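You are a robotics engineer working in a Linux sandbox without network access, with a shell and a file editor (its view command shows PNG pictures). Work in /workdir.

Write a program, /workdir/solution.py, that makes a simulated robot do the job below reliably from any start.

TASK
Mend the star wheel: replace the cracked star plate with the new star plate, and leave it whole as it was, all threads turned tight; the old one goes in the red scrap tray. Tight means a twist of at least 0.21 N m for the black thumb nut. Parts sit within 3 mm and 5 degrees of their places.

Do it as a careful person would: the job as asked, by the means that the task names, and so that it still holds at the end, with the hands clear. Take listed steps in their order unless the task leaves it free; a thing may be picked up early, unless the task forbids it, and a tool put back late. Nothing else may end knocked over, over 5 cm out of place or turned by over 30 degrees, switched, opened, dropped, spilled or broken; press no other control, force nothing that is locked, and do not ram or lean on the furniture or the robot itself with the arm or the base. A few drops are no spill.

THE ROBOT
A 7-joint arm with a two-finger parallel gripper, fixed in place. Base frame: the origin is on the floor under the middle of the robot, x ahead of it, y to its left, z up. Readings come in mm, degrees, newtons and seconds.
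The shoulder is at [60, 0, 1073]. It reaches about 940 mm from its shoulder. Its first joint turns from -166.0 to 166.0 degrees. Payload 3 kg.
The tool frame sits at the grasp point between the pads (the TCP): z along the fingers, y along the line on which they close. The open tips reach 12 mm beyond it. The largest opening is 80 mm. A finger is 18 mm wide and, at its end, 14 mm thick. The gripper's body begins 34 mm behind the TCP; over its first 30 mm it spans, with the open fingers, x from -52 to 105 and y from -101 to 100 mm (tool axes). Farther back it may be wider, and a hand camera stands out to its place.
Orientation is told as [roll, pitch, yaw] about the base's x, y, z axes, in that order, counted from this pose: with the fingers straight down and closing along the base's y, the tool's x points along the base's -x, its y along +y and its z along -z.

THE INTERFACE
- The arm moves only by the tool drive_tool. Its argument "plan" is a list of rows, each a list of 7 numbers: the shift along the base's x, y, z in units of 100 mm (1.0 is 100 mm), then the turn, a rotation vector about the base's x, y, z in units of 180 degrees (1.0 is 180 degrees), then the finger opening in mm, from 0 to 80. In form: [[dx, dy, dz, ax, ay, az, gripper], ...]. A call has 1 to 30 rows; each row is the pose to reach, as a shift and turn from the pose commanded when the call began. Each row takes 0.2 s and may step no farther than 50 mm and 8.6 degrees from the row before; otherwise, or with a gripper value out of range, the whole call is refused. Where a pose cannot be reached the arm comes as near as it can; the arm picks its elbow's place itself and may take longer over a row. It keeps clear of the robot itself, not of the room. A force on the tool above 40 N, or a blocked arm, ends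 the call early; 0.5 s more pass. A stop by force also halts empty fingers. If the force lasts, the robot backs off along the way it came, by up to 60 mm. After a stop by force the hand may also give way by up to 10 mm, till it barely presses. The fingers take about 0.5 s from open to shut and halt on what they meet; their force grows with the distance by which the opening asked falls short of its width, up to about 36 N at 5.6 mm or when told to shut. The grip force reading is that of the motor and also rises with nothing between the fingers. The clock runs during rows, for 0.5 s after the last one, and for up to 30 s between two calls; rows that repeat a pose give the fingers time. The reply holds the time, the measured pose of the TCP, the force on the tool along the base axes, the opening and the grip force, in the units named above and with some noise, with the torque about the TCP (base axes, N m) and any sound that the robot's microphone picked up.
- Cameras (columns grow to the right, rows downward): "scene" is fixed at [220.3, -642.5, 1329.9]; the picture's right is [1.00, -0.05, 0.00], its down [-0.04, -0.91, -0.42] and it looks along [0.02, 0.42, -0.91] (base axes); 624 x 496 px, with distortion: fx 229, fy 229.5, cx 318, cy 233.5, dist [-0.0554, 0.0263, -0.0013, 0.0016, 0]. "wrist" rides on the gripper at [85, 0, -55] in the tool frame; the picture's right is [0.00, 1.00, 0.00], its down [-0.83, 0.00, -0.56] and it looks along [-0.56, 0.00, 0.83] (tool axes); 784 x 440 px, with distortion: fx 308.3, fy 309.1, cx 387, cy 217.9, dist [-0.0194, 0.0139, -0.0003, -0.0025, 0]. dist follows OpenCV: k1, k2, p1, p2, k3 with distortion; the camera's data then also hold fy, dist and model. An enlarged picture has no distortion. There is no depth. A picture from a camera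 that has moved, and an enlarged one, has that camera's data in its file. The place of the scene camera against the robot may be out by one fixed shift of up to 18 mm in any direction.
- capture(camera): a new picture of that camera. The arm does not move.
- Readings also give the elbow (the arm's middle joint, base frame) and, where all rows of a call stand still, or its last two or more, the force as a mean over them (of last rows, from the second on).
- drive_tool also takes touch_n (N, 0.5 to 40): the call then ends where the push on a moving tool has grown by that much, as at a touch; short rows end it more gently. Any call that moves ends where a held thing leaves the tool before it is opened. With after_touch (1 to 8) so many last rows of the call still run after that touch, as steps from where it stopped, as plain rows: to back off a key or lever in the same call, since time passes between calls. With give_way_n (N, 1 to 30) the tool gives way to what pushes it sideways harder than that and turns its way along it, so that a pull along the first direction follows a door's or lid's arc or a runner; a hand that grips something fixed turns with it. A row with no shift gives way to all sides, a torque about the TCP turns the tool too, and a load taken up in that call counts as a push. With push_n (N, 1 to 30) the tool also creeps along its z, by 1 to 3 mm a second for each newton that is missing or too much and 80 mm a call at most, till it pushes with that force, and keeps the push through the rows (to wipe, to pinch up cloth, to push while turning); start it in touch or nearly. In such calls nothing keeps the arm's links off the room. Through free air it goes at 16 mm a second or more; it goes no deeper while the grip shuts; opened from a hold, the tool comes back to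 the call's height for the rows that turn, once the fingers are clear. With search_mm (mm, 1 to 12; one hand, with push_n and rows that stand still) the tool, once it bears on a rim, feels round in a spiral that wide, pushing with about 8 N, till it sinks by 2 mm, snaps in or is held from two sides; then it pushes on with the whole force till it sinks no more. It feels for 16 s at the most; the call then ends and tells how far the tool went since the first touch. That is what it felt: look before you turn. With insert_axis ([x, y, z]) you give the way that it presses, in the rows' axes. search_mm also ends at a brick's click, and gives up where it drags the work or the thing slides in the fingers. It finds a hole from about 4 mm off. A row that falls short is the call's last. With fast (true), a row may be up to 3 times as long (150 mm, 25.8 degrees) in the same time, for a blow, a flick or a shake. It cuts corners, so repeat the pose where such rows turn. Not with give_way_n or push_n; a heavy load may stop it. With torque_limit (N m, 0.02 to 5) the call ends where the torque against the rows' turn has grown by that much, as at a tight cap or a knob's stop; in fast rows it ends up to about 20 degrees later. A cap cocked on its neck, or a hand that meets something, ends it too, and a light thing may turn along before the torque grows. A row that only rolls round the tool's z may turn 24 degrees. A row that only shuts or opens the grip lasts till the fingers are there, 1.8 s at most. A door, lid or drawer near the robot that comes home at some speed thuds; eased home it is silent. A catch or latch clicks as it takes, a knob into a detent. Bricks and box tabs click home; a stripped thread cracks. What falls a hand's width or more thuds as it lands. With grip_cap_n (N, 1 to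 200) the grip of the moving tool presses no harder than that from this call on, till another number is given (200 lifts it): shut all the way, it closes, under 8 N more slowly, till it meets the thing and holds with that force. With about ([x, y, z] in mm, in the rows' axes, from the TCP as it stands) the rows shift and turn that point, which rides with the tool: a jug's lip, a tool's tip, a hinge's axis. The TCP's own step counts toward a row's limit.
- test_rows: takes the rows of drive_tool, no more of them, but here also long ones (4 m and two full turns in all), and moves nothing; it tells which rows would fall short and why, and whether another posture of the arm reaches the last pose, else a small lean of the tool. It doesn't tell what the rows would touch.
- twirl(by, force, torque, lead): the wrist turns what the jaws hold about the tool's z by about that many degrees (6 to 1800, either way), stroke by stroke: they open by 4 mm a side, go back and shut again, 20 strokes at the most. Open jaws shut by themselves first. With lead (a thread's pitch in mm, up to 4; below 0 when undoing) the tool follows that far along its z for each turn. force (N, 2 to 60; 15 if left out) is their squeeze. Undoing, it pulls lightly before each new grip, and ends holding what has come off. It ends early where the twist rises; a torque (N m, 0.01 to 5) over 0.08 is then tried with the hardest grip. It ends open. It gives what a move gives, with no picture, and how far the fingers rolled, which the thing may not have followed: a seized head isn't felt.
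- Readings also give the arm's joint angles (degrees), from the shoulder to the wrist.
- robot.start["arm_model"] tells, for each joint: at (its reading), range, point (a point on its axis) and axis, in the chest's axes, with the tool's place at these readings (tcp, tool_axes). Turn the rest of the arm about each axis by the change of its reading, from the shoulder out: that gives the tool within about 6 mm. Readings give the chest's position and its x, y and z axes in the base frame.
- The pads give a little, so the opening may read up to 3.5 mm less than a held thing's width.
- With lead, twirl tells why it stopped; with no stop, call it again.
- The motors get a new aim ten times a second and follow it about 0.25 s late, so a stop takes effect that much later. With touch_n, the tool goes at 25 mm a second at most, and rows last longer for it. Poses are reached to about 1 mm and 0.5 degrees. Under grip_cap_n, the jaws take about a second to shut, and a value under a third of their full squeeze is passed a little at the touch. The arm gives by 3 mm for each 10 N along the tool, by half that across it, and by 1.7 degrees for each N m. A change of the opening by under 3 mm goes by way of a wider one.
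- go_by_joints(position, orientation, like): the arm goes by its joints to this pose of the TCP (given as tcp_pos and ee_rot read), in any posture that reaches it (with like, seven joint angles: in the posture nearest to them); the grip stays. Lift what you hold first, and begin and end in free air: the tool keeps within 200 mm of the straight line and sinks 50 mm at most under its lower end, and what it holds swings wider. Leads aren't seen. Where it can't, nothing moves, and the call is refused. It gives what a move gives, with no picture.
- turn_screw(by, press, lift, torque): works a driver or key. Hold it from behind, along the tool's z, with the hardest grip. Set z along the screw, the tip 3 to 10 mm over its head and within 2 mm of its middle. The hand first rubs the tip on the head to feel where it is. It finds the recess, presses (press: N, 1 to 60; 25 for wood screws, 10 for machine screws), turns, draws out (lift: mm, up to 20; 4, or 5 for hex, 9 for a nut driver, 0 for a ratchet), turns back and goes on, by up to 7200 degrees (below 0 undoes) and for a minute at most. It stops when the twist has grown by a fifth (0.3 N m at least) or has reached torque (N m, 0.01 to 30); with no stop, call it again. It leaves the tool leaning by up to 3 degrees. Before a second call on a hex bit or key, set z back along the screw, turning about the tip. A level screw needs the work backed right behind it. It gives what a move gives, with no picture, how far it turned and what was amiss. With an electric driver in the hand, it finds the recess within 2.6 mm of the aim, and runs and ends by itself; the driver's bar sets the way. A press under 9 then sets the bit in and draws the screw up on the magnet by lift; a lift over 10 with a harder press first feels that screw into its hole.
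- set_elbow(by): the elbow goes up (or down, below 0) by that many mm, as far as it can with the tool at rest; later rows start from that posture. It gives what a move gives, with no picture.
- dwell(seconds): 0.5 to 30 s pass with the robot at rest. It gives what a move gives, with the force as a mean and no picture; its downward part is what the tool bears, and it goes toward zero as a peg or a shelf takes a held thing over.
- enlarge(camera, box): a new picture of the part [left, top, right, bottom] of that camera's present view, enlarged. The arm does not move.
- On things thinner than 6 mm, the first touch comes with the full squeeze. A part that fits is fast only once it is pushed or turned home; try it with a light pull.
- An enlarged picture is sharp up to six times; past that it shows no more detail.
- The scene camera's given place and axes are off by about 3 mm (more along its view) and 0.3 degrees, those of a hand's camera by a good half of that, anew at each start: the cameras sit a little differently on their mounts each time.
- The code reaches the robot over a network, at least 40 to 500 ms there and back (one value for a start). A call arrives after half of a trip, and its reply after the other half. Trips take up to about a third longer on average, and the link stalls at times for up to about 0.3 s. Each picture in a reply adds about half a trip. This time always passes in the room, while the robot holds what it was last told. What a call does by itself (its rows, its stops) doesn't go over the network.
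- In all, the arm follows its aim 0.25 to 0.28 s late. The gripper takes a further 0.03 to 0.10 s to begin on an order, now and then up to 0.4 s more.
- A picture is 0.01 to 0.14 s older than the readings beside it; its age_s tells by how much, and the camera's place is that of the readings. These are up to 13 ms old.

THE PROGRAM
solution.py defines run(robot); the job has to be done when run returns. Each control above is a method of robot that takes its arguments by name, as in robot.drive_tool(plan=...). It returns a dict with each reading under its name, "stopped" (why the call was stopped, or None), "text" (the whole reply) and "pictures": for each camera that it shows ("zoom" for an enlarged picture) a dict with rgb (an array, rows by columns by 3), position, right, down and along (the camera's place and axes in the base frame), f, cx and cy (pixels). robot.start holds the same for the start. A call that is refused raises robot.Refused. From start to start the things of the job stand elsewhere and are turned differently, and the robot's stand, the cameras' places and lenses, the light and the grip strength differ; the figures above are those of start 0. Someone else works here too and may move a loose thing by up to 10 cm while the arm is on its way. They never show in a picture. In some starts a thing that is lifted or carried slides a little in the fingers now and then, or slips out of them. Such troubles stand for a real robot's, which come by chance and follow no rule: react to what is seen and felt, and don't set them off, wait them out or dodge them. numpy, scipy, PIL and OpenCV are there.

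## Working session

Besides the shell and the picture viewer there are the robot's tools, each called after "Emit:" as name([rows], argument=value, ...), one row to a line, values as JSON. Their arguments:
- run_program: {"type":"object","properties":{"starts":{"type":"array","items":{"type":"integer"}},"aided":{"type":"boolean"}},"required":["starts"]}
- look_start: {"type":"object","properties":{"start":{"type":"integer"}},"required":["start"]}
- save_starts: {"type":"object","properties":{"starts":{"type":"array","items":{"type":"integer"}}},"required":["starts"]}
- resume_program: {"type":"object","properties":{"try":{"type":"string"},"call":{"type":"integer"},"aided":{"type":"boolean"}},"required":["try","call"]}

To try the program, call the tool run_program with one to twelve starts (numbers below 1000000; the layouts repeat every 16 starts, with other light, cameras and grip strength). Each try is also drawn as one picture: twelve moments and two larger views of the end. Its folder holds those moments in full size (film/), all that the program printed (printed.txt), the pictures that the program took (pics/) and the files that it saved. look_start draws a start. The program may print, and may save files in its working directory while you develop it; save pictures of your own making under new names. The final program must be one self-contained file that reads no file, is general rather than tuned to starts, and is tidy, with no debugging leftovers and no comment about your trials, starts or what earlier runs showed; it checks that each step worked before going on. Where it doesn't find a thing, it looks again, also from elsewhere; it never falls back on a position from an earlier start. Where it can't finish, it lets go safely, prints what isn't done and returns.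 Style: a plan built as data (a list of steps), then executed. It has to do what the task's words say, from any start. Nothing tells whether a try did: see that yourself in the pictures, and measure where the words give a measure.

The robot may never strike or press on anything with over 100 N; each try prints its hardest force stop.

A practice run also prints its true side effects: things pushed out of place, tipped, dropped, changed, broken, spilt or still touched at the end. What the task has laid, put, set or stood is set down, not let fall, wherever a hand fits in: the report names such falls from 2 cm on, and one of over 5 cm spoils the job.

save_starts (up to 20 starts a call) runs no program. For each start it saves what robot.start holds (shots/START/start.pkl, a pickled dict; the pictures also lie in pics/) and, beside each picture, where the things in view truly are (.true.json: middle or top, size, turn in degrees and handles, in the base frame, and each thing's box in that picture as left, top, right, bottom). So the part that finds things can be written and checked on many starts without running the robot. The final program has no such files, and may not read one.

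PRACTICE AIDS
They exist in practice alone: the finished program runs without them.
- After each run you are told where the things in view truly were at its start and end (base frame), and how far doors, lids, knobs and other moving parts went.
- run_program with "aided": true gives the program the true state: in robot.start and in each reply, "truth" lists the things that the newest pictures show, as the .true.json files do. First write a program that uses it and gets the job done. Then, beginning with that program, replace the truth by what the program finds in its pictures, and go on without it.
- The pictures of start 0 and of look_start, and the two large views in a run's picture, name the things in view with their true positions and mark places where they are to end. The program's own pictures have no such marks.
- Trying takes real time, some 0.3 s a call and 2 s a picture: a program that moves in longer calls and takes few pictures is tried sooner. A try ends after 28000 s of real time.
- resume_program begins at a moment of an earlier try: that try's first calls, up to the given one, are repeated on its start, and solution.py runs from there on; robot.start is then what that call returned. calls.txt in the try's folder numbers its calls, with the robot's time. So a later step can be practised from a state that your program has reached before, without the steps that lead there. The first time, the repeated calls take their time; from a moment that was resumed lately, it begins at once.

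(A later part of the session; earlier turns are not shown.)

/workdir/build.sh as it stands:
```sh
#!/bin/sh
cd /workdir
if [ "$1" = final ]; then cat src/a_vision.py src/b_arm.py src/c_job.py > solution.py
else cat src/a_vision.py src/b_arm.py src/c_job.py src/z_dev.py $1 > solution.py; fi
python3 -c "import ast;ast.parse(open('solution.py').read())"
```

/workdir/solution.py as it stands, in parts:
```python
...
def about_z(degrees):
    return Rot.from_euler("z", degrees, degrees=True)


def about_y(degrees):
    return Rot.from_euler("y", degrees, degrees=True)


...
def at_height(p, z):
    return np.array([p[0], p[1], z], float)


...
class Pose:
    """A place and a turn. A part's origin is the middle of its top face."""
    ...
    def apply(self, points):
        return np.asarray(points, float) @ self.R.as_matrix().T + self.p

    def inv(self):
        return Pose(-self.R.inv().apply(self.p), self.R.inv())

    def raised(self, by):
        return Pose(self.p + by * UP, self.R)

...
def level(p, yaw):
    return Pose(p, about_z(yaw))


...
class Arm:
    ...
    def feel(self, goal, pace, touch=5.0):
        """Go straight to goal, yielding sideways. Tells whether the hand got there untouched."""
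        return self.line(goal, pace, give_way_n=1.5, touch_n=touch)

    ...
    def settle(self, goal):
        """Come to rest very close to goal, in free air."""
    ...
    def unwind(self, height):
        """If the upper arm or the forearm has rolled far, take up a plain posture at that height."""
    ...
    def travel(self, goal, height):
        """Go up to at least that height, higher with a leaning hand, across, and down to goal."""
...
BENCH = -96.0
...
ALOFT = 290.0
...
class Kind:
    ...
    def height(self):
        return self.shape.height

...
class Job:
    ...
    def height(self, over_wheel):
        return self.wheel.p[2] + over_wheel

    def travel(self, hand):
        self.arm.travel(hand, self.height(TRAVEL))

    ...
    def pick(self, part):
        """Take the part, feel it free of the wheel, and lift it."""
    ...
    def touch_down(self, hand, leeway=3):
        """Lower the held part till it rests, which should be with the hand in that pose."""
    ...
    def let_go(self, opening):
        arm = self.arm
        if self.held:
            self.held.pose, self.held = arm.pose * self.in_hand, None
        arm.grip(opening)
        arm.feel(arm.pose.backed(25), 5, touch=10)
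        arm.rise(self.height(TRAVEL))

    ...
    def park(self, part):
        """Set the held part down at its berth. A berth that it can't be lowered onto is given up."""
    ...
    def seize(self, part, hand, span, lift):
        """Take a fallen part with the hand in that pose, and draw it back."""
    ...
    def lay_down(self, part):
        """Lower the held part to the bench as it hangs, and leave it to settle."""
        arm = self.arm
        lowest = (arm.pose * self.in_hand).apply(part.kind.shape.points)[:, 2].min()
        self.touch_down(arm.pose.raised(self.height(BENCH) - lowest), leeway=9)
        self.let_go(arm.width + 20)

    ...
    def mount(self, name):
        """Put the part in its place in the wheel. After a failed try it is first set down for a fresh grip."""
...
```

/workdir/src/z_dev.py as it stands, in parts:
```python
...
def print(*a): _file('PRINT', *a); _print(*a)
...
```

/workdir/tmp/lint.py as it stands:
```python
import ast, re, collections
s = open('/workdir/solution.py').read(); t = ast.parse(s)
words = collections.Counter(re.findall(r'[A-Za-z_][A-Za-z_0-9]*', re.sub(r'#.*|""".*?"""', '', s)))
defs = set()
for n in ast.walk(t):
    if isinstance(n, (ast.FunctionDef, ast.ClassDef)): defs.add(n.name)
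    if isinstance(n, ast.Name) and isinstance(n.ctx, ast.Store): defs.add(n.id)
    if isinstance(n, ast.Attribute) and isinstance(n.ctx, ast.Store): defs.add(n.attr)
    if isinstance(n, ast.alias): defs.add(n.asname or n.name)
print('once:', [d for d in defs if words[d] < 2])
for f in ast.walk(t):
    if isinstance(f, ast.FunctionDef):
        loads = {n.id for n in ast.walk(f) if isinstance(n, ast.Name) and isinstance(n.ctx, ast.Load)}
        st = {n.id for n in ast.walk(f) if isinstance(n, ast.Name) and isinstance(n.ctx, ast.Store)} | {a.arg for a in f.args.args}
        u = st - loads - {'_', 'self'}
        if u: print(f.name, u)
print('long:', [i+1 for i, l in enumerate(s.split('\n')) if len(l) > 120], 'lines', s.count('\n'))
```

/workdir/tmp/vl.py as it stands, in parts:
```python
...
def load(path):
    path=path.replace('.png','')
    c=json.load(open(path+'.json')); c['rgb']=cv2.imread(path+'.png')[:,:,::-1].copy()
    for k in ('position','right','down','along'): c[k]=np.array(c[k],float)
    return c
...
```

```bash
cd /workdir; ./build.sh final; python3 tmp/lint.py; cp solution.py tmp/solution_v31.py
cat > tmp/tuck.py <<'EOF'


# dev: tuck a plate and a nut under the wheel's overhang, then fetch them again
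def tuck_plate(j):
    a, p = j.arm, j.parts['new plate']
    j.pick(p)
    hand = j.wheel * level([-200 - 67, 0, BENCH + 10 + 3.7 + 4], 0)
    j.travel(hand.raised(30)); a.settle(hand)
    centre = j.wheel.inv().apply((a.pose * j.in_hand).p)
    a.feel(Pose(a.pose.p + j.wheel.R.apply([-156 - centre[0], 0, 0]), a.pose.R), 4, touch=8)
    j.touch_down(a.pose.raised(-4), 9)
    j.let_go(46); p.pose = level(at_height(p.pose.p, j.height(BENCH) + 10), p.pose.yaw)
def fetch_plate(j):
    p = j.parts['new plate']
    j.pick(p)
    p.berth = j.wheel.apply([-170, 190, BENCH]); j.park(p)
def tuck_nut(j):
    a, p = j.arm, j.parts['nut 1']
    u, v = [(-84, -12), (-94, -16), (-88, 22)][int(abs(a.mount.p[0] * 1e6)) % 3]
    hand = Pose(at_height(p.pose.p, j.height(BENCH) + 18.8), about_z(j.wheel.yaw + 180) * about_y(50))
    j.seize(p, hand, 27, 4)
    a.feel(Pose(at_height(j.wheel.apply([u, v, 0]), a.pose.p[2]), a.pose.R), 4, touch=8)
    j.lay_down(p); j.missed = []
    a.unwind(j.height(ALOFT))
PLAN = PLAN[:3] + [(tuck_plate,), (fetch_plate,), (Job.lay_aside, 'nut 1'), (tuck_nut,), (Job.lay_aside, 'nut 1')]
TRIES = 2
EOF
./build.sh tmp/tuck.py
```

```text
once: ['__mul__']
is_green {'ground'}
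long: [] lines 1326
```

Emit:
run_program(starts=[3215,3214,3200,3209], aided=true)

```text
start 3215: the program ran to its end; ended at 369 s after 141 calls; force stops 0; side effects: none; picture: runs/033_start3215/film.png
truly, at the start (base frame, mm): new star plate middle [240.0, 622.0, 763.0], turned -33.0 degrees; white star plate middle [421.0, 421.0, 831.0], turned -45.0 degrees; black thumb nut middle [447.0, 447.0, 844.0], turned -45.0 degrees; black thumb nut middle [385.0, 430.0, 844.0], turned -45.0 degrees; black thumb nut middle [430.0, 385.0, 844.0], turned -45.0 degrees; cracked star plate middle [421.0, 421.0, 781.0], turned -45.0 degrees; red scrap tray top [608.0, 226.0, 744.0], turned -45.0 degrees; scrap tray middle [608.0, 226.0, 754.0], turned -45.0 degrees
truly, at the end (base frame, mm): new star plate middle [166.0, 435.0, 745.0], turned -45.0 degrees; spacer middle [447.0, 447.0, 806.0], turned -45.0 degrees; white star plate middle [421.0, 421.0, 831.0], turned -45.0 degrees; black thumb nut middle [322.0, 308.0, 748.0], turned -46.0 degrees; black thumb nut middle [385.0, 430.0, 844.0], turned -45.0 degrees; black thumb nut middle [430.0, 385.0, 844.0], turned -45.0 degrees; cracked star plate middle [421.0, 421.0, 781.0], turned -45.0 degrees; red scrap tray top [608.0, 226.0, 744.0], turned -45.0 degrees; scrap tray middle [608.0, 226.0, 754.0], turned -45.0 degrees
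tuck nut: the hand did not get to its place
tuck nut: the hand did not get to its place
Not done: tuck nut; lay aside nut 1

start 3214: the program ran to its end; ended at 503 s after 239 calls; force stops 0; side effects: none; picture: runs/033_start3214/film.png
truly, at the start (base frame, mm): new star plate middle [810.0, 320.0, 763.0], turned -78.0 degrees; spacer middle [832.0, 50.0, 806.0], turned -90.0 degrees; spacer middle [776.0, 82.0, 806.0], turned -90.0 degrees; spacer middle [776.0, 18.0, 806.0], turned -90.0 degrees; white star plate middle [795.0, 50.0, 831.0], turned -90.0 degrees; black thumb nut middle [832.0, 50.0, 844.0], turned -90.0 degrees; black thumb nut middle [776.0, 82.0, 844.0], turned -90.0 degrees; black thumb nut middle [776.0, 18.0, 844.0], turned -90.0 degrees; cracked star plate middle [795.0, 50.0, 781.0], turned -90.0 degrees; red scrap tray top [790.0, -220.0, 744.0], turned -90.0 degrees
truly, at the end (base frame, mm): new star plate middle [625.0, 241.0, 745.0], turned -90.0 degrees; spacer middle [777.0, 18.0, 806.0], turned -90.0 degrees; white star plate middle [795.0, 50.0, 831.0], turned -90.0 degrees; black thumb nut middle [684.0, -50.0, 748.0], turned -126.0 degrees; black thumb nut middle [776.0, 82.0, 844.0], turned -90.0 degrees; black thumb nut middle [776.0, 18.0, 844.0], turned -90.0 degrees; cracked star plate middle [795.0, 50.0, 781.0], turned -90.0 degrees; red scrap tray top [790.0, -220.0, 744.0], turned -90.0 degrees; scrap tray middle [790.0, -220.0, 754.0], turned -90.0 degrees
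lay aside nut 1: it is no longer there
The wheel is mended.

start 3200: the program ran to its end; ended at 532 s after 222 calls; force stops 0; side effects: none; picture: runs/033_start3200/film.png
truly, at the start (base frame, mm): new star plate middle [693.0, -382.0, 763.0], turned -123.0 degrees; spacer middle [501.0, -526.0, 806.0], turned -135.0 degrees; white star plate middle [491.0, -562.0, 831.0], turned -135.0 degrees; black thumb nut middle [518.0, -588.0, 844.0], turned -135.0 degrees; black thumb nut middle [501.0, -526.0, 844.0], turned -135.0 degrees; black thumb nut middle [456.0, -572.0, 844.0], turned -135.0 degrees; cracked star plate middle [491.0, -562.0, 781.0], turned -135.0 degrees; red scrap tray top [297.0, -750.0, 744.0], turned -135.0 degrees
truly, at the end (base frame, mm): new star plate middle [505.0, -307.0, 745.0], turned -135.0 degrees; spacer middle [518.0, -588.0, 806.0], turned -135.0 degrees; spacer middle [501.0, -526.0, 806.0], turned -135.0 degrees; spacer middle [456.0, -572.0, 806.0], turned -135.0 degrees; white star plate middle [491.0, -562.0, 831.0], turned -135.0 degrees; black thumb nut middle [381.0, -463.0, 748.0], turned -177.0 degrees; black thumb nut middle [501.0, -526.0, 844.0], turned -135.0 degrees; black thumb nut middle [456.0, -572.0, 844.0], turned -135.0 degrees; cracked star plate middle [491.0, -562.0, 781.0], turned -135.0 degrees; red scrap tray top [297.0, -750.0, 744.0], turned -135.0 degrees; scrap tray middle [297.0, -750.0, 754.0], turned -135.0 degrees
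The wheel is mended.

start 3209: the program ran to its end; ended at 436 s after 187 calls; force stops 0; side effects: star nut is still touched; picture: runs/033_start3209/film.png
truly, at the start (base frame, mm): new star plate middle [523.0, 481.0, 763.0], turned -33.0 degrees; spacer middle [730.0, 306.0, 806.0], turned -45.0 degrees; spacer middle [668.0, 289.0, 806.0], turned -45.0 degrees; spacer middle [713.0, 244.0, 806.0], turned -45.0 degrees; white star plate middle [704.0, 279.0, 831.0], turned -45.0 degrees; black thumb nut middle [730.0, 306.0, 844.0], turned -45.0 degrees; black thumb nut middle [668.0, 289.0, 844.0], turned -45.0 degrees; black thumb nut middle [713.0, 244.0, 844.0], turned -45.0 degrees; cracked star plate middle [704.0, 279.0, 781.0], turned -45.0 degrees; red scrap tray top [891.0, 85.0, 744.0], turned -45.0 degrees
truly, at the end (base frame, mm): new star plate middle [449.0, 295.0, 745.0], turned -45.0 degrees; white star plate middle [704.0, 279.0, 831.0], turned -45.0 degrees; black thumb nut middle [430.0, 471.0, 1005.0], turned -76.0 degrees; black thumb nut middle [668.0, 289.0, 844.0], turned -45.0 degrees; black thumb nut middle [713.0, 244.0, 844.0], turned -45.0 degrees; cracked star plate middle [704.0, 279.0, 781.0], turned -45.0 degrees; red scrap tray top [891.0, 85.0, 744.0], turned -45.0 degrees
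lay aside nut 1: the hand did not get to its place
lay aside nut 1: row 1 steps farther than a row can; nothing moved
put down: row 1 steps farther than a row can; nothing moved
put down: row 1 steps farther than a row can; nothing moved
Not done: lay aside nut 1
```

```bash
cd /workdir; for s in 3215 3209; do echo "#### $s"; sed -n '/== tuck_plate/,$p' runs/033_start$s/log.txt | cut -c1-260; done
```

```text
#### 3215
== tuck_plate
  [40 54s] confirm new plate OK 0.96 [ 15.5 269.9 -68.3] r[-0.   0.2 12. ] off [ 0.1  0.2 -0.3] | true new[15, 270, -67]
  [44 58s] confirm new plate OK 0.95 [ 15.1 270.4 -67.8] r[ 0.   0.1 12. ] off [-0.6  0.1  0.5] | true new[15, 270, -67]
  [47 64s] hold new plate w 34.1 [66.7 -0.3 -3.3] r[ 0.  -0.2 -0.1]
  [50 68s] regard [68.   0.  -2.8] r[-0.   0.1 -0.2] share 0.89/0.89 was [66.7 -0.3 -3.3] r[ 0.  -0.2 -0.1] w 34.1
  [58 85s] drive_tool at [-224.1   -0.1  -82.6] r[-0.1  0.3 -0.1] F [-1.9, 0.2, -0.3] T [0.03, 0.11, 0.02] w 33.8  stopped in row 8: TOUCH 
  [58 85s] down: dz -1.1 part at [-156.1   -0.2  -85.7] r[-0.1  0.4 -0.3]
  [61 91s] done; cpu 0.2 new[17, 270, 68] spacer[37, 0, -9] spacer[-19, 32, -9] white[0, 0, 1] nut[37, 0, 17] nut[-19, 32, 17] nut[-19, -32, 17] cracked[0, 0, -49] leaflet[279, 231, 170]
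== fetch_plate
  [64 93s] confirm new plate OK 0.98 [-156.2   -0.1  -86.4] r[-0.  -0.2 -0.1] off [-0.1  0.1 -0.4] | true new[-157, 0, -85]
  [68 98s] confirm new plate OK 0.94 [-156.3   -0.2  -85.5] r[ 0.   0.1 -0.1] off [-0.  -0.2  0.9] | true new[-157, 0, -85]
  [71 104s] drive_tool at [-223.6    0.7  -83.1] r[ 0.2 -0.1 -0.1] F [-0.2, -0.6, 1.3] T [-0.02, -0.02, 0.04] w 46.3  stopped in row 8: TOUCH 
  [72 106s] hold new plate w 34.0 [67.6 -0.7 -3.5] r[-0.2 -0.2 -0. ]
  [75 111s] regard [67.9  0.  -2.8] r[-0.3  0.4 -0.1] share 0.87/0.87 was [67.6 -0.7 -3.5] r[-0.2 -0.2 -0. ] w 34.0
  [77 114s] regard [67.8  0.  -2.8] r[-0.2  0.4 -0.2] share 0.86/0.86 was [67.9  0.  -2.8] r[-0.3  0.4 -0.1] w 34.0
  [80 117s] regard [67.8  0.  -2.8] r[-0.3  0.4 -0.2] share 0.87/0.87 was [67.8  0.  -2.8] r[-0.2  0.4 -0.2] w 34.0
  [86 125s] drive_tool at [-237.6  190.1  -82.8] r[ 0.2 -0.4  0.2] F [-0.3, -0.2, 0.1] T [-0.05, 0.08, 0.01] w 34.0  stopped in row 7: TOUCH 
  [86 125s] down: dz 0.9 part at [-169.8  190.4  -85.1] r[-0.1  0.  -0. ]
  [92 133s] confirm new plate OK 0.99 [-169.9  190.1  -86.6] r[ 0.  -0.   0.2] off [ 0.1 -0.3 -0.6] | true new[-170, 190, -85]
  [92 133s] done; cpu 0.3 new[-170, 190, -85] spacer[-19, 32, -9] spacer[-19, -32, -9] white[0, 0, 1] nut[37, 0, 17] nut[-19, 32, 17] nut[-19, -32, 17] cracked[0, 0, -49]
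== lay_aside nut 1
  [95 137s] berth white plate False
  [95 137s] berth nut 1 [-150.   -8.  -96.]
  [98 141s] confirm nut 1 OK 0.68 [37.  0. 16.] r[0. 0. 0.] off [-0.  0.  0.] | true nut[37, 0, 17] nut[-19, 32, 17] nut[-19, -32, 17]
  [102 146s] confirm nut 1 OK 0.77 [37. -0. 16.] r[0. 0. 0.] off [ 0. -0.  0.] | true nut[37, 0, 17] nut[-19, 32, 17] nut[-19, -32, 17]
  [105 217s] twirl at [37.3  0.4 18.6] r[   0.5    0.1 -129.5] F [-0.4, -0.6, 0.3] T [-0.03, -0.02, -0.01] w 42.5 -950.0  
  [106 290s] twirl at [37.3  0.1 22.5] r[  -0.1    0.5 -128.8] F [0.1, -0.5, 0.8] T [0.0, 0.01, 0.0] w 42.3 -900.0  
  [107 307s] twirl at [37.5 -0.5 27.9] r[  -0.     0.4 -128.8] F [-0.4, -0.3, -0.3] T [0.0, 0.01, 0.01] w 27.4 -180.0 it has come off its thread and is still held 
  [107 307s] hold nut 1 w 27.4 [-0.  -0.   1.5] r[0. 0. 0.]
  [110 310s] regard [ 0.1 -0.  -0.4] r[0. 0. 0.] share 0.64/0.64 was [-0.  -0.   1.5] r[0. 0. 0.] w 27.0
  [113 319s] regard [ 0.3  0.  -0.6] r[0. 0. 0.] share 0.69/0.69 was [ 0.1 -0.  -0.4] r[0. 0. 0.] w 27.0
  [116 322s] regard [ 0.1  0.1 -0.4] r[0. 0. 0.] share 0.73/0.73 was [ 0.3  0.  -0.6] r[0. 0. 0.] w 27.0
  [122 331s] drive_tool at [-149.5   -9.2  -79.4] r[0.1 0.1 0.2] F [1.3, -0.1, -0.4] T [-0.02, -0.03, -0.03] w 27.0  stopped in row 8: TOUCH 
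  [122 331s] down: dz 0.2 part at [-149.4   -9.2  -79.8] r[0.1 0.1 0.2]
  [128 339s] confirm nut 1 OK 0.94 [-149.6   -9.7  -80. ] r[0.  0.  0.2] off [ 0.2 -0.5  0. ] | true nut[-150, -10, -79] nut[-19, 32, 17] nut[-19, -32, 17]
  [128 339s] done; cpu 0.5 new[-170, 190, -85] spacer[37, 0, -9] spacer[-19, 32, -9] spacer[-19, -32, -9] white[0, 0, 1] nut[-150, -10, -79] nut[-19, 32, 17] nut[-19, -32, 17] cracked[0, 0, -49] tray[-5, -270, -67]
== tuck_nut
  [128 339s] seize [-149.6   -9.7  -77.2] r[-76.1   0.  163.1] tilt 50 span 27 clear 6.6
PRINT tuck nut: the hand did not get to its place
  [136 358s] unwind [98.3, -62.2, -38.4, 173.8, -82.5, 66.2, -81.3] [50.7, -6.7, 0.2, 118.1, 0.0, 68.7, 0.2]
  [136 358s] seize [-149.6   -9.7  -77.2] r[-76.1   0.  163.1] tilt 50 span 27 clear 6.6
PRINT tuck nut: the hand did not get to its place
  [139 366s] done; cpu 0.0 new[-170, 190, -85] spacer[37, 0, -9] spacer[-19, 32, -9] spacer[-19, -32, -9] white[0, 0, 1] nut[-150, -10, -79] nut[-19, 32, 17] nut[-19, -32, 17] cracked[0, 0, -49] tray[-5, -270, -67]
== put_down
  [141 369s] done; cpu 0.0 new[-170, 190, -85] spacer[37, 0, -9] spacer[-19, 32, -9] spacer[-19, -32, -9] white[0, 0, 1] nut[-150, -10, -79] nut[-19, 32, 17] nut[-19, -32, 17] cracked[0, 0, -49] tray[-5, -270, -67]
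PRINT Not done: tuck nut; lay aside nut 1
#### 3209
== tuck_plate
  [40 51s] confirm new plate OK 0.98 [ 14.3 270.2 -68.2] r[ 0.1  0.  12. ] off [-0.3 -0.1 -0.1] | true new[14, 270, -68]
  [44 55s] confirm new plate OK 0.96 [ 14.2 269.8 -67.8] r[ 0.1 -0.1 12. ] off [ 0.2 -0.3  0.4] | true new[14, 270, -68]
  [50 64s] hold new plate w 34.1 [66.8  0.2 -3.6] r[0.1 0.  0.1]
  [53 67s] regard [67.6 -0.2 -3.2] r[ 0.1  0.2 -0.3] share 0.88/0.88 was [66.8  0.2 -3.6] r[0.1 0.  0.1] w 34.1
  [59 80s] drive_tool at [-223.5    0.2  -82.6] r[0. 0. 0.] F [-0.1, 1.2, -0.3] T [-0.08, 0.0, -0.04] w 34.1  stopped in row 8: TOUCH 
  [59 80s] down: dz -0.2 part at [-155.9    0.1  -85.8] r[ 0.1  0.2 -0.3]
  [62 85s] done; cpu 0.2 new[14, 269, 68] spacer[38, 0, -10] spacer[-18, 32, -10] white[0, -1, 0] nut[38, 0, 16] nut[-18, 32, 16] nut[-18, -32, 16] cracked[0, -1, -50] leaflet[365, 184, 169]
== fetch_plate
  [65 88s] confirm new plate OK 0.98 [-155.3    0.1  -86.5] r[ 0.1 -0.2 -0.2] off [ 0.5  0.4 -0.5] | true new[-155, 0, -86]
  [69 92s] confirm new plate OK 0.94 [-155.6   -0.4  -85.8] r[ 0.  -0.1 -0.2] off [ 0.1 -0.5  0.7] | true new[-155, 0, -86]
  [75 100s] hold new plate w 34.2 [67.3  0.  -3.3] r[ 0.1  0.1 -0.2]
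  [78 104s] regard [67.7 -0.6 -2.6] r[-0.   0.4 -0.7] share 0.89/0.89 was [67.3  0.  -3.3] r[ 0.1  0.1 -0.2] w 34.2
  [80 107s] regard [67.7 -0.5 -2.6] r[ 0.   0.4 -0.7] share 0.86/0.86 was [67.7 -0.6 -2.6] r[-0.   0.4 -0.7] w 34.2
  [83 110s] regard [67.7 -0.5 -2.6] r[-0.   0.4 -0.6] share 0.89/0.89 was [67.7 -0.5 -2.6] r[ 0.   0.4 -0.7] w 34.2
  [88 117s] drive_tool at [-237.6  190.1  -83.4] r[ 0.  -0.4  0.7] F [-0.3, -0.8, 0.8] T [-0.03, 0.11, -0.02] w 34.2  stopped in row 8: TOUCH 
  [88 117s] down: dz 0.5 part at [-169.9  190.3  -85.5] r[-0.   0.   0.1]
  [94 124s] confirm new plate OK 1.00 [-169.3  190.5  -86.4] r[ 0.1 -0.1  0.3] off [ 0.3  0.5 -0.4] | true new[-170, 190, -86]
  [94 124s] done; cpu 0.3 new[-170, 190, -86] spacer[-18, 32, -10] spacer[-18, -32, -10] white[0, -1, 0] nut[38, 0, 16] nut[-18, 32, 16] nut[-18, -32, 16] cracked[0, -1, -50]
== lay_aside nut 1
  [97 128s] berth white plate False
  [97 128s] berth nut 1 [-150.   -9.  -96.]
  [100 133s] confirm nut 1 OK 0.67 [36.4 -0.2 16. ] r[0. 0. 0.] off [-0.3 -0.5  0. ] | true nut[38, 0, 16] nut[-18, 32, 16] nut[-18, -32, 16]
  [104 137s] confirm nut 1 OK 0.77 [37.1  0.1 16. ] r[0. 0. 0.] off [-0.   0.1  0. ] | true nut[38, 0, 16] nut[-18, 32, 16] nut[-18, -32, 16]
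  [110 210s] twirl at [37.2  0.3 17.7] r[   0.1   -1.5 -169.2] F [-0.6, -0.1, 0.0] T [-0.02, -0.02, 0.01] w 42.2 -910.0  
  [111 284s] twirl at [37.2  0.1 22.1] r[   0.3    0.  -168.7] F [0.2, 0.2, 0.4] T [-0.03, 0.01, 0.04] w 42.2 -900.0  
  [112 301s] twirl at [36.6 -0.3 27.2] r[   0.3   -0.3 -168.8] F [0.5, 0.0, -0.1] T [0.01, 0.02, 0.0] w 27.3 -180.0 it has come off its thread and is still held 
  [112 301s] hold nut 1 w 27.3 [-0.   0.   1.5] r[0. 0. 0.]
  [115 303s] regard [-0.7  0.   0.5] r[0. 0. 0.] share 0.63/0.65 was [-0.   0.   1.5] r[0. 0. 0.] w 27.2
  [118 311s] regard [-0.6 -0.1  0.4] r[0. 0. 0.] share 0.71/0.71 was [-0.7  0.   0.5] r[0. 0. 0.] w 27.2
  [121 314s] regard [-0.6 -0.1  0.4] r[0. 0. 0.] share 0.71/0.71 was [-0.6 -0.1  0.4] r[0. 0. 0.] w 27.2
  [124 319s] drive_tool at [-149.3   -9.   -80.1] r[ 0.1 -0.  -0.4] F [0.3, -0.5, -0.1] T [0.03, 0.01, 0.01] w 27.2  stopped in row 9: TOUCH 
  [124 319s] down: dz 0.3 part at [-149.9   -9.1  -79.7] r[ 0.1 -0.  -0.4]
  [130 327s] confirm nut 1 OK 0.95 [-149.4   -9.4  -80. ] r[ 0.   0.  -0.4] off [0.5 0.2 0. ] | true nut[-149, -9, -80] nut[-18, 32, 16] nut[-18, -32, 16]
  [130 327s] done; cpu 0.4 new[-170, 190, -86] spacer[38, 0, -10] spacer[-18, 32, -10] spacer[-18, -32, -10] white[0, -1, 0] nut[-149, -9, -80] nut[-18, 32, 16] nut[-18, -32, 16] cracked[0, -1, -50] tray[-4, -270, -68]
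== tuck_nut
  [130 327s] seize [-149.4   -9.4  -77.2] r[  76.1   -0.  -163.1] tilt 50 span 27 clear 6.6
  [140 351s] hold nut 1 w 27.1 [ 2.7  0.6 -2.1] r[-75.9  -0.1 162.8]
  [143 358s] drive_tool at [-84.5 -12.5 -77.1] r[-75.9   0.1 163.2] F [0.2, 0.4, 1.3] T [-0.01, -0.02, 0.01] w 27.1  stopped in row 7: TOUCH 
  [143 358s] down: dz -0.5 part at [-84.6 -13.2 -80.5] r[-0.   0.1 -0.4]
  [148 371s] unwind [118.8, -71.3, -109.4, 122.9, -116.6, 17.5, -140.4] [19.9, -6.7, -1.2, 118.1, -0.1, 68.8, 0.2]
  [148 371s] done; cpu 0.0 new[-170, 190, -86] spacer[38, 0, -10] spacer[-18, 32, -10] spacer[-18, -32, -10] white[0, -1, 0] nut[-149, -9, -80] nut[-18, 32, 16] nut[-18, -32, 16] cracked[0, -1, -50] tray[-4, -270, -68]
== lay_aside nut 1
  [157 380s] examine nut 1 close [-85. -13. -88.] top share 0.88 [([-84.7, -13.0, -87.5], 0, -45)] | true [([-84.7, -12.2, -88.4], 0), ([-18.4, 31.9, 7.6], 0), ([-18.1, -31.8, 7.6], 0)]
  [160 384s] confirm nut 1 OK 0.88 [-84.5 -13.1 -79.5] r[  0.    0.  -44.8] off [0.2 0.  0. ] | true nut[-85, -12, -80] nut[-18, 32, 16] nut[-18, -32, 16]
  [167 395s] spot [-105.  549.  -96.]
  [167 395s] seize [-88.4 -12.1 -76.7] r[-70.3   9.1 150.8] tilt 50 span 27 clear 4.5
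  [176 418s] hold nut 1 w 26.3 [-0.5 -0.4 -5.1] r[-64.3 -17.4 137.6]
PRINT lay aside nut 1: the hand did not get to its place
PRINT lay aside nut 1: row 1 steps farther than a row can; nothing moved
  [182 433s] done; cpu 1.7 new[-170, 190, -86] spacer[-18, 32, -10] white[0, -1, 0] nut[-85, -12, -80] nut[-18, 32, 16] nut[-18, -32, 16] cracked[0, -1, -50]
== put_down
PRINT put down: row 1 steps farther than a row can; nothing moved
PRINT put down: row 1 steps farther than a row can; nothing moved
  [184 435s] done; cpu 0.0 new[-170, 190, -86] spacer[-18, 32, -10] white[0, -1, 0] nut[-85, -12, -80] nut[-18, 32, 16] nut[-18, -32, 16] cracked[0, -1, -50]
PRINT Not done: lay aside nut 1
```

```bash
cd /workdir; for s in 3214 3200; do echo "#### $s"; sed -n '/== fetch_plate/,/== lay_aside/p;/== tuck_nut/,$p' runs/033_start$s/log.txt | cut -c1-200; done
```

```text
#### 3214
== fetch_plate
  [64 85s] confirm new plate OK 0.99 [-155.3   -1.   -86.5] r[ 0.  -0.2 -0.3] off [ 0.3  0.  -0.5] | true new[-155, -1, -85]
  [68 89s] confirm new plate OK 0.97 [-155.5   -1.1  -85.6] r[-0.  -0.1 -0.3] off [-0.2 -0.   0.9] | true new[-155, -1, -85]
  [73 96s] hold new plate w 34.1 [66.5 -0.3 -3.8] r[ 0.  -0.1 -0.4]
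  [76 100s] regard [67.4 -0.2 -3. ] r[-0.   0.3 -0.3] share 0.88/0.88 was [66.5 -0.3 -3.8] r[ 0.  -0.1 -0.4] w 34.2
  [78 102s] regard [67.4 -0.1 -3. ] r[-0.   0.3 -0.3] share 0.89/0.89 was [67.4 -0.2 -3. ] r[-0.   0.3 -0.3] w 34.2
  [81 106s] regard [67.3 -0.2 -3. ] r[-0.   0.3 -0.4] share 0.87/0.87 was [67.4 -0.1 -3. ] r[-0.   0.3 -0.3] w 34.2
  [86 113s] drive_tool at [-237.9  190.   -82.9] r[ 0.  -0.4  0.3] F [0.9, -0.5, -0.5] T [0.07, 0.1, -0.01] w 34.2  stopped in row 9: TOUCH 
  [86 113s] down: dz 0.5 part at [-170.5  190.2  -85.4] r[-0.  -0.1 -0. ]
  [92 120s] confirm new plate OK 0.99 [-170.1  190.3  -86.5] r[ 0.  -0.1  0.2] off [ 0.4  0.1 -0.5] | true new[-171, 190, -85]
  [92 120s] done; cpu 0.3 new[-171, 190, -85] spacer[-19, 32, -9] spacer[-19, -32, -9] white[0, 0, 1] nut[37, 0, 17] nut[-19, 32, 17] nut[-19, -32, 17] cracked[0, 0, -49]
== lay_aside nut 1
== tuck_nut
  [128 318s] seize [-110.8 -100.   -77.2] r[  76.1    0.  -163.1] tilt 50 span 27 clear 6.6
  [138 343s] hold nut 1 w 26.8 [ 2.7  0.5 -1.6] r[  64.   -16.8 -137.7]
  [142 352s] drive_tool at [-83.6 -11.5 -77.1] r[-75.7  -0.3 163.1] F [-1.3, -0.5, 0.5] T [0.01, 0.01, 0.0] w 26.8  stopped in row 8: TOUCH 
  [142 352s] down: dz -0.2 part at [-84.2 -12.  -80.2] r[-0.  -0.  29.9]
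  [147 364s] unwind [-66.6, 54.2, 69.0, 123.4, -133.7, 34.2, -85.8] [0.0, -6.8, 3.5, 118.4, 0.3, 68.3, -0.3]
  [147 364s] done; cpu 0.0 new[-171, 190, -85] spacer[-18, -32, -9] white[0, 0, 1] nut[-110, -99, -79] nut[-19, 32, 17] nut[-19, -32, 17] cracked[0, 0, -49] tray[-4, -270, -67]
== lay_aside nut 1
  [156 372s] examine nut 1 close [-84. -12. -88.] top share 0.91 [([-83.9, -11.9, -87.1], 0, 0)] | true [([-83.9, -11.3, -87.2], 0), ([-19.0, 32.0, 8.8], 0), ([-18.8, -32.0, 8.8], 0)]
  [159 377s] confirm nut 1 OK 0.86 [-84.1 -11.8 -79.1] r[0.  0.  0.2] off [-0.2  0.   0. ] | true nut[-84, -11, -79] nut[-19, 32, 17] nut[-19, -32, 17]
  [165 386s] spot [-197.  -72.  -96.]
  [165 386s] seize [-84.1 -11.8 -76.2] r[  76.     0.2 -162.9] tilt 50 span 27 clear 5.1
  [172 406s] hold nut 1 w 27.1 [ 2.  -0.1 -1.7] r[-76.1  -0.6 162.9]
  [179 428s] drive_tool at [-196.5  -72.2  -76.3] r[-38.5  39.6  81.7] F [-0.1, -0.2, 0.4] T [0.02, 0.03, 0.02] w 27.0  stopped in row 8: TOUCH 
  [179 428s] down: dz 1.1 part at [-196.4  -72.2  -78.9] r[ -0.2  -0.1 -92.3]
  [193 448s] examine nut 1 close [-196.  -72.  -87.] top share 0.96 [([-196.5, -72.6, -88.0], 0, 0)] | true [([-196.6, -72.7, -87.2], 0), ([-19.0, 32.0, 8.8], 0), ([-18.8, -32.0, 8.8], 0)]
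  [197 453s] confirm nut 1 NO 0.00 [-197.3  -72.6  -80. ] r[0. 0. 0.] off [-0.8 -0.   0. ] | true nut[-237, -114, -79] nut[-19, 32, 17] nut[-19, -32, 17]
PRINT lay aside nut 1: it is no longer there
  [200 458s] unwind [-13.9, 12.7, 11.6, 129.5, -4.3, 38.1, 0.8] not needed
  [203 460s] confirm nut 1 NO 0.00 [-196.8  -72.8  -80. ] r[0. 0. 0.] off [-0.2 -0.2  0. ] | true nut[-237, -114, -79] nut[-19, 32, 17] nut[-19, -32, 17]
  [212 468s] examine nut 1 close [-197.  -73.  -88.] top share 0.87 [([-237.5, -113.7, -87.1], 0, 0)] | true [([-237.4, -113.9, -87.2], 0), ([-19.0, 32.0, 8.8], 0), ([-18.8, -32.0, 8.8], 0)]
  [216 474s] confirm nut 1 OK 0.83 [-238.4 -113.7  -79.1] r[0. 0. 0.] off [-0.9 -0.   0. ] | true nut[-237, -114, -79] nut[-19, 32, 17] nut[-19, -32, 17]
  [219 479s] hold nut 1 w 26.9 [-0.1 -0.   1.4] r[0. 0. 0.]
  [222 482s] regard [-0.9  0.1  0.9] r[0. 0. 0.] share 0.75/0.75 was [-0.1 -0.   1.4] r[0. 0. 0.] w 26.9
  [224 484s] regard [-0.8  0.1  0.9] r[0. 0. 0.] share 0.75/0.75 was [-0.9  0.1  0.9] r[0. 0. 0.] w 26.9
  [227 487s] regard [-1.   0.2  1. ] r[0. 0. 0.] share 0.75/0.75 was [-0.8  0.1  0.9] r[0. 0. 0.] w 26.9
  [233 495s] drive_tool at [-110.3 -100.3  -80.6] r[ 0.2 -0.  30. ] F [-0.5, 0.0, 0.1] T [0.01, -0.04, -0.03] w 26.9  stopped in row 9: TOUCH 
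  [233 495s] down: dz 0.5 part at [-111.2 -100.6  -79.5] r[ 0.2 -0.  30. ]
  [239 503s] confirm nut 1 OK 0.99 [-110.5 -100.8  -80. ] r[ 0.  0. 30.] off [ 0.7 -0.2  0. ] | true nut[-110, -100, -79] nut[-19, 32, 17] nut[-19, -32, 17]
  [239 503s] done; cpu 3.6 new[-171, 190, -85] spacer[-18, -32, -9] white[0, 0, 1] nut[-110, -100, -79] nut[-19, 32, 17] nut[-19, -32, 17] cracked[0, 0, -49] tray[-4, -270, -67]
PRINT The wheel is mended.
#### 3200
== fetch_plate
  [64 98s] confirm new plate OK 0.98 [-154.9    0.   -86.8] r[ -0.2  -0.4 119.7] off [ 0.9 -0.1 -0.8] | true new[-155, -1, -85]
  [68 104s] confirm new plate OK 0.95 [-155.3   -0.3  -85.6] r[  0.1  -0.2 119.7] off [-0.5  0.   1.1] | true new[-155, -1, -85]
  [71 110s] hold new plate w 34.0 [67.3  1.1 -3.7] r[ -0.2  -0.4 120.2]
  [74 114s] regard [67.5 -0.1 -2.6] r[  0.2  -0.1 119.8] share 0.89/0.89 was [67.3  1.1 -3.7] r[ -0.2  -0.4 120.2] w 34.0
  [76 117s] regard [67.5 -0.1 -2.7] r[  0.4  -0.  119.9] share 0.90/0.90 was [67.5 -0.1 -2.6] r[  0.2  -0.1 119.8] w 34.0
  [79 121s] regard [67.5 -0.1 -2.6] r[  0.2  -0.1 119.9] share 0.87/0.87 was [67.5 -0.1 -2.7] r[  0.4  -0.  119.9] w 34.0
  [85 130s] drive_tool at [-238.   189.9  -83. ] r[-0.2 -0.2  0.2] F [0.0, 0.5, 0.1] T [0.12, 0.06, 0.05] w 34.0  stopped in row 9: TOUCH 
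  [85 130s] down: dz 0.5 part at [-170.5  189.9  -85.4] r[ -0.1   0.  120. ]
  [91 138s] confirm new plate OK 0.99 [-170.   189.9  -86.2] r[ -0.   -0.3 120.2] off [ 0.3 -0.4 -0.2] | true new[-171, 190, -85]
  [91 138s] done; cpu 0.3 new[-171, 190, -85] spacer[-19, 32, -9] spacer[-18, -32, -9] white[0, 0, 1] nut[37, 0, 17] nut[-19, 32, 17] nut[-18, -32, 17] cracked[0, 0, -49]
== lay_aside nut 1
== tuck_nut
  [127 346s] seize [-149.4   -7.8  -77.2] r[  76.1    0.  -163.1] tilt 50 span 27 clear 6.6
  [137 371s] hold nut 1 w 26.8 [ 2.3  0.3 -2.7] r[  76.    -0.1 -163.1]
  [140 379s] drive_tool at [-87.8  21.4 -76.7] r[  76.1   -0.1 -163.1] F [0.4, 0.1, -0.6] T [0.02, -0.02, -0.01] w 26.8  stopped in row 6: TOUCH 
  [140 379s] down: dz -0.2 part at [-87.2  21.1 -80.2] r[-0.1  0.   0.1]
  [145 391s] unwind [52.5, -53.7, -110.6, 126.8, -138.2, 24.2, -91.0] [-50.1, -6.8, -1.5, 118.3, -0.2, 68.5, 0.4]
  [145 391s] done; cpu 0.0 new[-171, 190, -85] spacer[37, 0, -9] spacer[-19, 32, -9] spacer[-18, -32, -9] white[0, 0, 1] nut[-150, -8, -79] nut[-19, 32, 17] nut[-18, -32, 17] cracked[0, 0, -49] tray[-
== lay_aside nut 1
  [154 401s] examine nut 1 close [-87.  21. -88.] top share 0.97 [([-87.4, 21.5, -87.8], 0, 45)] | true [([-87.3, 21.7, -87.3], 0), ([-18.7, 32.3, 8.7], 0), ([-18.1, -32.0, 8.7], 0)]
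  [157 406s] confirm nut 1 OK 0.95 [-87.1  21.1 -79.8] r[ 0.  0. 45.] off [-0.1 -0.5  0. ] | true nut[-87, 22, -79] nut[-19, 32, 17] nut[-18, -32, 17]
  [163 417s] spot [-157.  478.  -96.]
  [163 417s] seize [-87.1  21.1 -77. ] r[-70.2   9.3 150.6] tilt 50 span 27 clear 4.3
  [170 438s] hold nut 1 w 26.5 [ 2.2 -0.1 -1.9] r[  51.9  -30.  -111.3]
  [177 461s] drive_tool at [-157.8  479.5  -77. ] r[-54.1  27.7 115.9] F [-0.1, -0.1, 0.7] T [-0.03, 0.01, 0.01] w 26.5  stopped in row 9: TOUCH 
  [177 461s] down: dz -0.0 part at [-157.7  479.6  -80. ] r[ 0.2 -0.2  5.3]
  [192 486s] examine nut 1 close [-158.  480.  -88.] top share 0.95 [([-157.9, 479.4, -87.4], 0, 45)] | true [([-157.0, 479.3, -87.3], 0), ([-18.7, 32.3, 8.7], 0), ([-18.1, -32.0, 8.7], 0)]
  [196 492s] confirm nut 1 OK 0.75 [-158.5  479.3  -79.4] r[ 0.  0. -0.] off [-0.4  0.3  0. ] | true nut[-157, 479, -79] nut[-19, 32, 17] nut[-18, -32, 17]
  [202 502s] hold nut 1 w 26.7 [0.4 0.  1.6] r[0. 0. 0.]
  [205 506s] regard [-0.4 -0.1  1.8] r[0. 0. 0.] share 0.71/0.71 was [0.4 0.  1.6] r[0. 0. 0.] w 26.7
  [207 510s] regard [-0.6 -0.2  1.9] r[0. 0. 0.] share 0.71/0.71 was [-0.4 -0.1  1.8] r[0. 0. 0.] w 26.7
  [210 514s] regard [-0.5 -0.1  1.8] r[0. 0. 0.] share 0.67/0.68 was [-0.6 -0.2  1.9] r[0. 0. 0.] w 26.7
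  [216 523s] drive_tool at [-148.9   -8.3  -81.3] r[0.  0.  0.2] F [0.4, 1.2, 0.1] T [0.02, 0.0, 0.02] w 26.7  stopped in row 8: TOUCH 
  [216 523s] down: dz 0.5 part at [-149.4   -8.5  -79.5] r[0.  0.  0.2]
  [222 532s] confirm nut 1 OK 0.98 [-148.5   -8.3  -80. ] r[0.  0.  0.2] off [ 0.8 -0.5  0. ] | true nut[-148, -8, -79] nut[-19, 32, 17] nut[-18, -32, 17]
  [222 532s] done; cpu 2.7 new[-171, 190, -85] spacer[37, 0, -9] spacer[-19, 32, -9] spacer[-18, -32, -9] white[0, 0, 1] nut[-148, -8, -79] nut[-19, 32, 17] nut[-18, -32, 17] cracked[0, 0, -49] tray[-
PRINT The wheel is mended.
```

```bash
cd /workdir; python3 - <<'EOF'
import pickle,glob
s=pickle.load(open(sorted(glob.glob('shots/*/start.pkl'))[0],'rb'))
for k,v in s['arm_model'].items(): print(k,v)
EOF
sed -n 174,186p runs/033_start3209/calls.txt | cut -c1-200; ls runs/033_start3209/film
```

```text
at [-76.11, -29.15, -1.36, 139.27, -0.7, 69.87, -77.05]
range [[-164.0, 164.0], [-99.0, 99.0], [-164.0, 164.0], [6.0, 174.0], [-164.0, 164.0], [-33.0, 179.0], [-209.0, 119.0]]
point [[60.0, 0.0, 0.0], [60.0, 0.0, 0.0], [23.1, 149.4, 276.0], [38.4, 79.0, 316.2], [124.5, -300.3, 261.4], [124.5, -300.3, 261.4], [144.2, -386.0, 154.4]]
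axis [[0.0, 0.0, 1.0], [0.9708, 0.24, 0.0], [-0.1169, 0.4728, 0.8734], [0.9755, 0.2197, 0.0116], [0.2102, -0.9151, -0.3442], [0.9746, 0.2239, 0.0001], [0.0001, 0.0, -1.0]]
slides [False, False, False, False, False, False, False]
tcp [144.2, -386.0, 54.4]
tool_axes [[-1.0, 0.0002, -0.0001], [0.0002, 1.0, 0.0], [0.0001, 0.0, -1.0]]
174 414.6 s drive_tool
175 416.9 s drive_tool
176 418.3 s drive_tool
177 423.0 s drive_tool
178 424.7 s drive_tool
179 427.4 s drive_tool
180 430.7 s drive_tool
181 431.6 s drive_tool
182 432.7 s drive_tool
183 433.9 s drive_tool
184 435.1 s drive_tool
00_0s.png
01_14s.png
02_31s.png
03_49s.png
04_65s.png
05_83s.png
06_107s.png
07_125s.png
08_210s.png
09_317s.png
10_371s.png
11_436s.png
```

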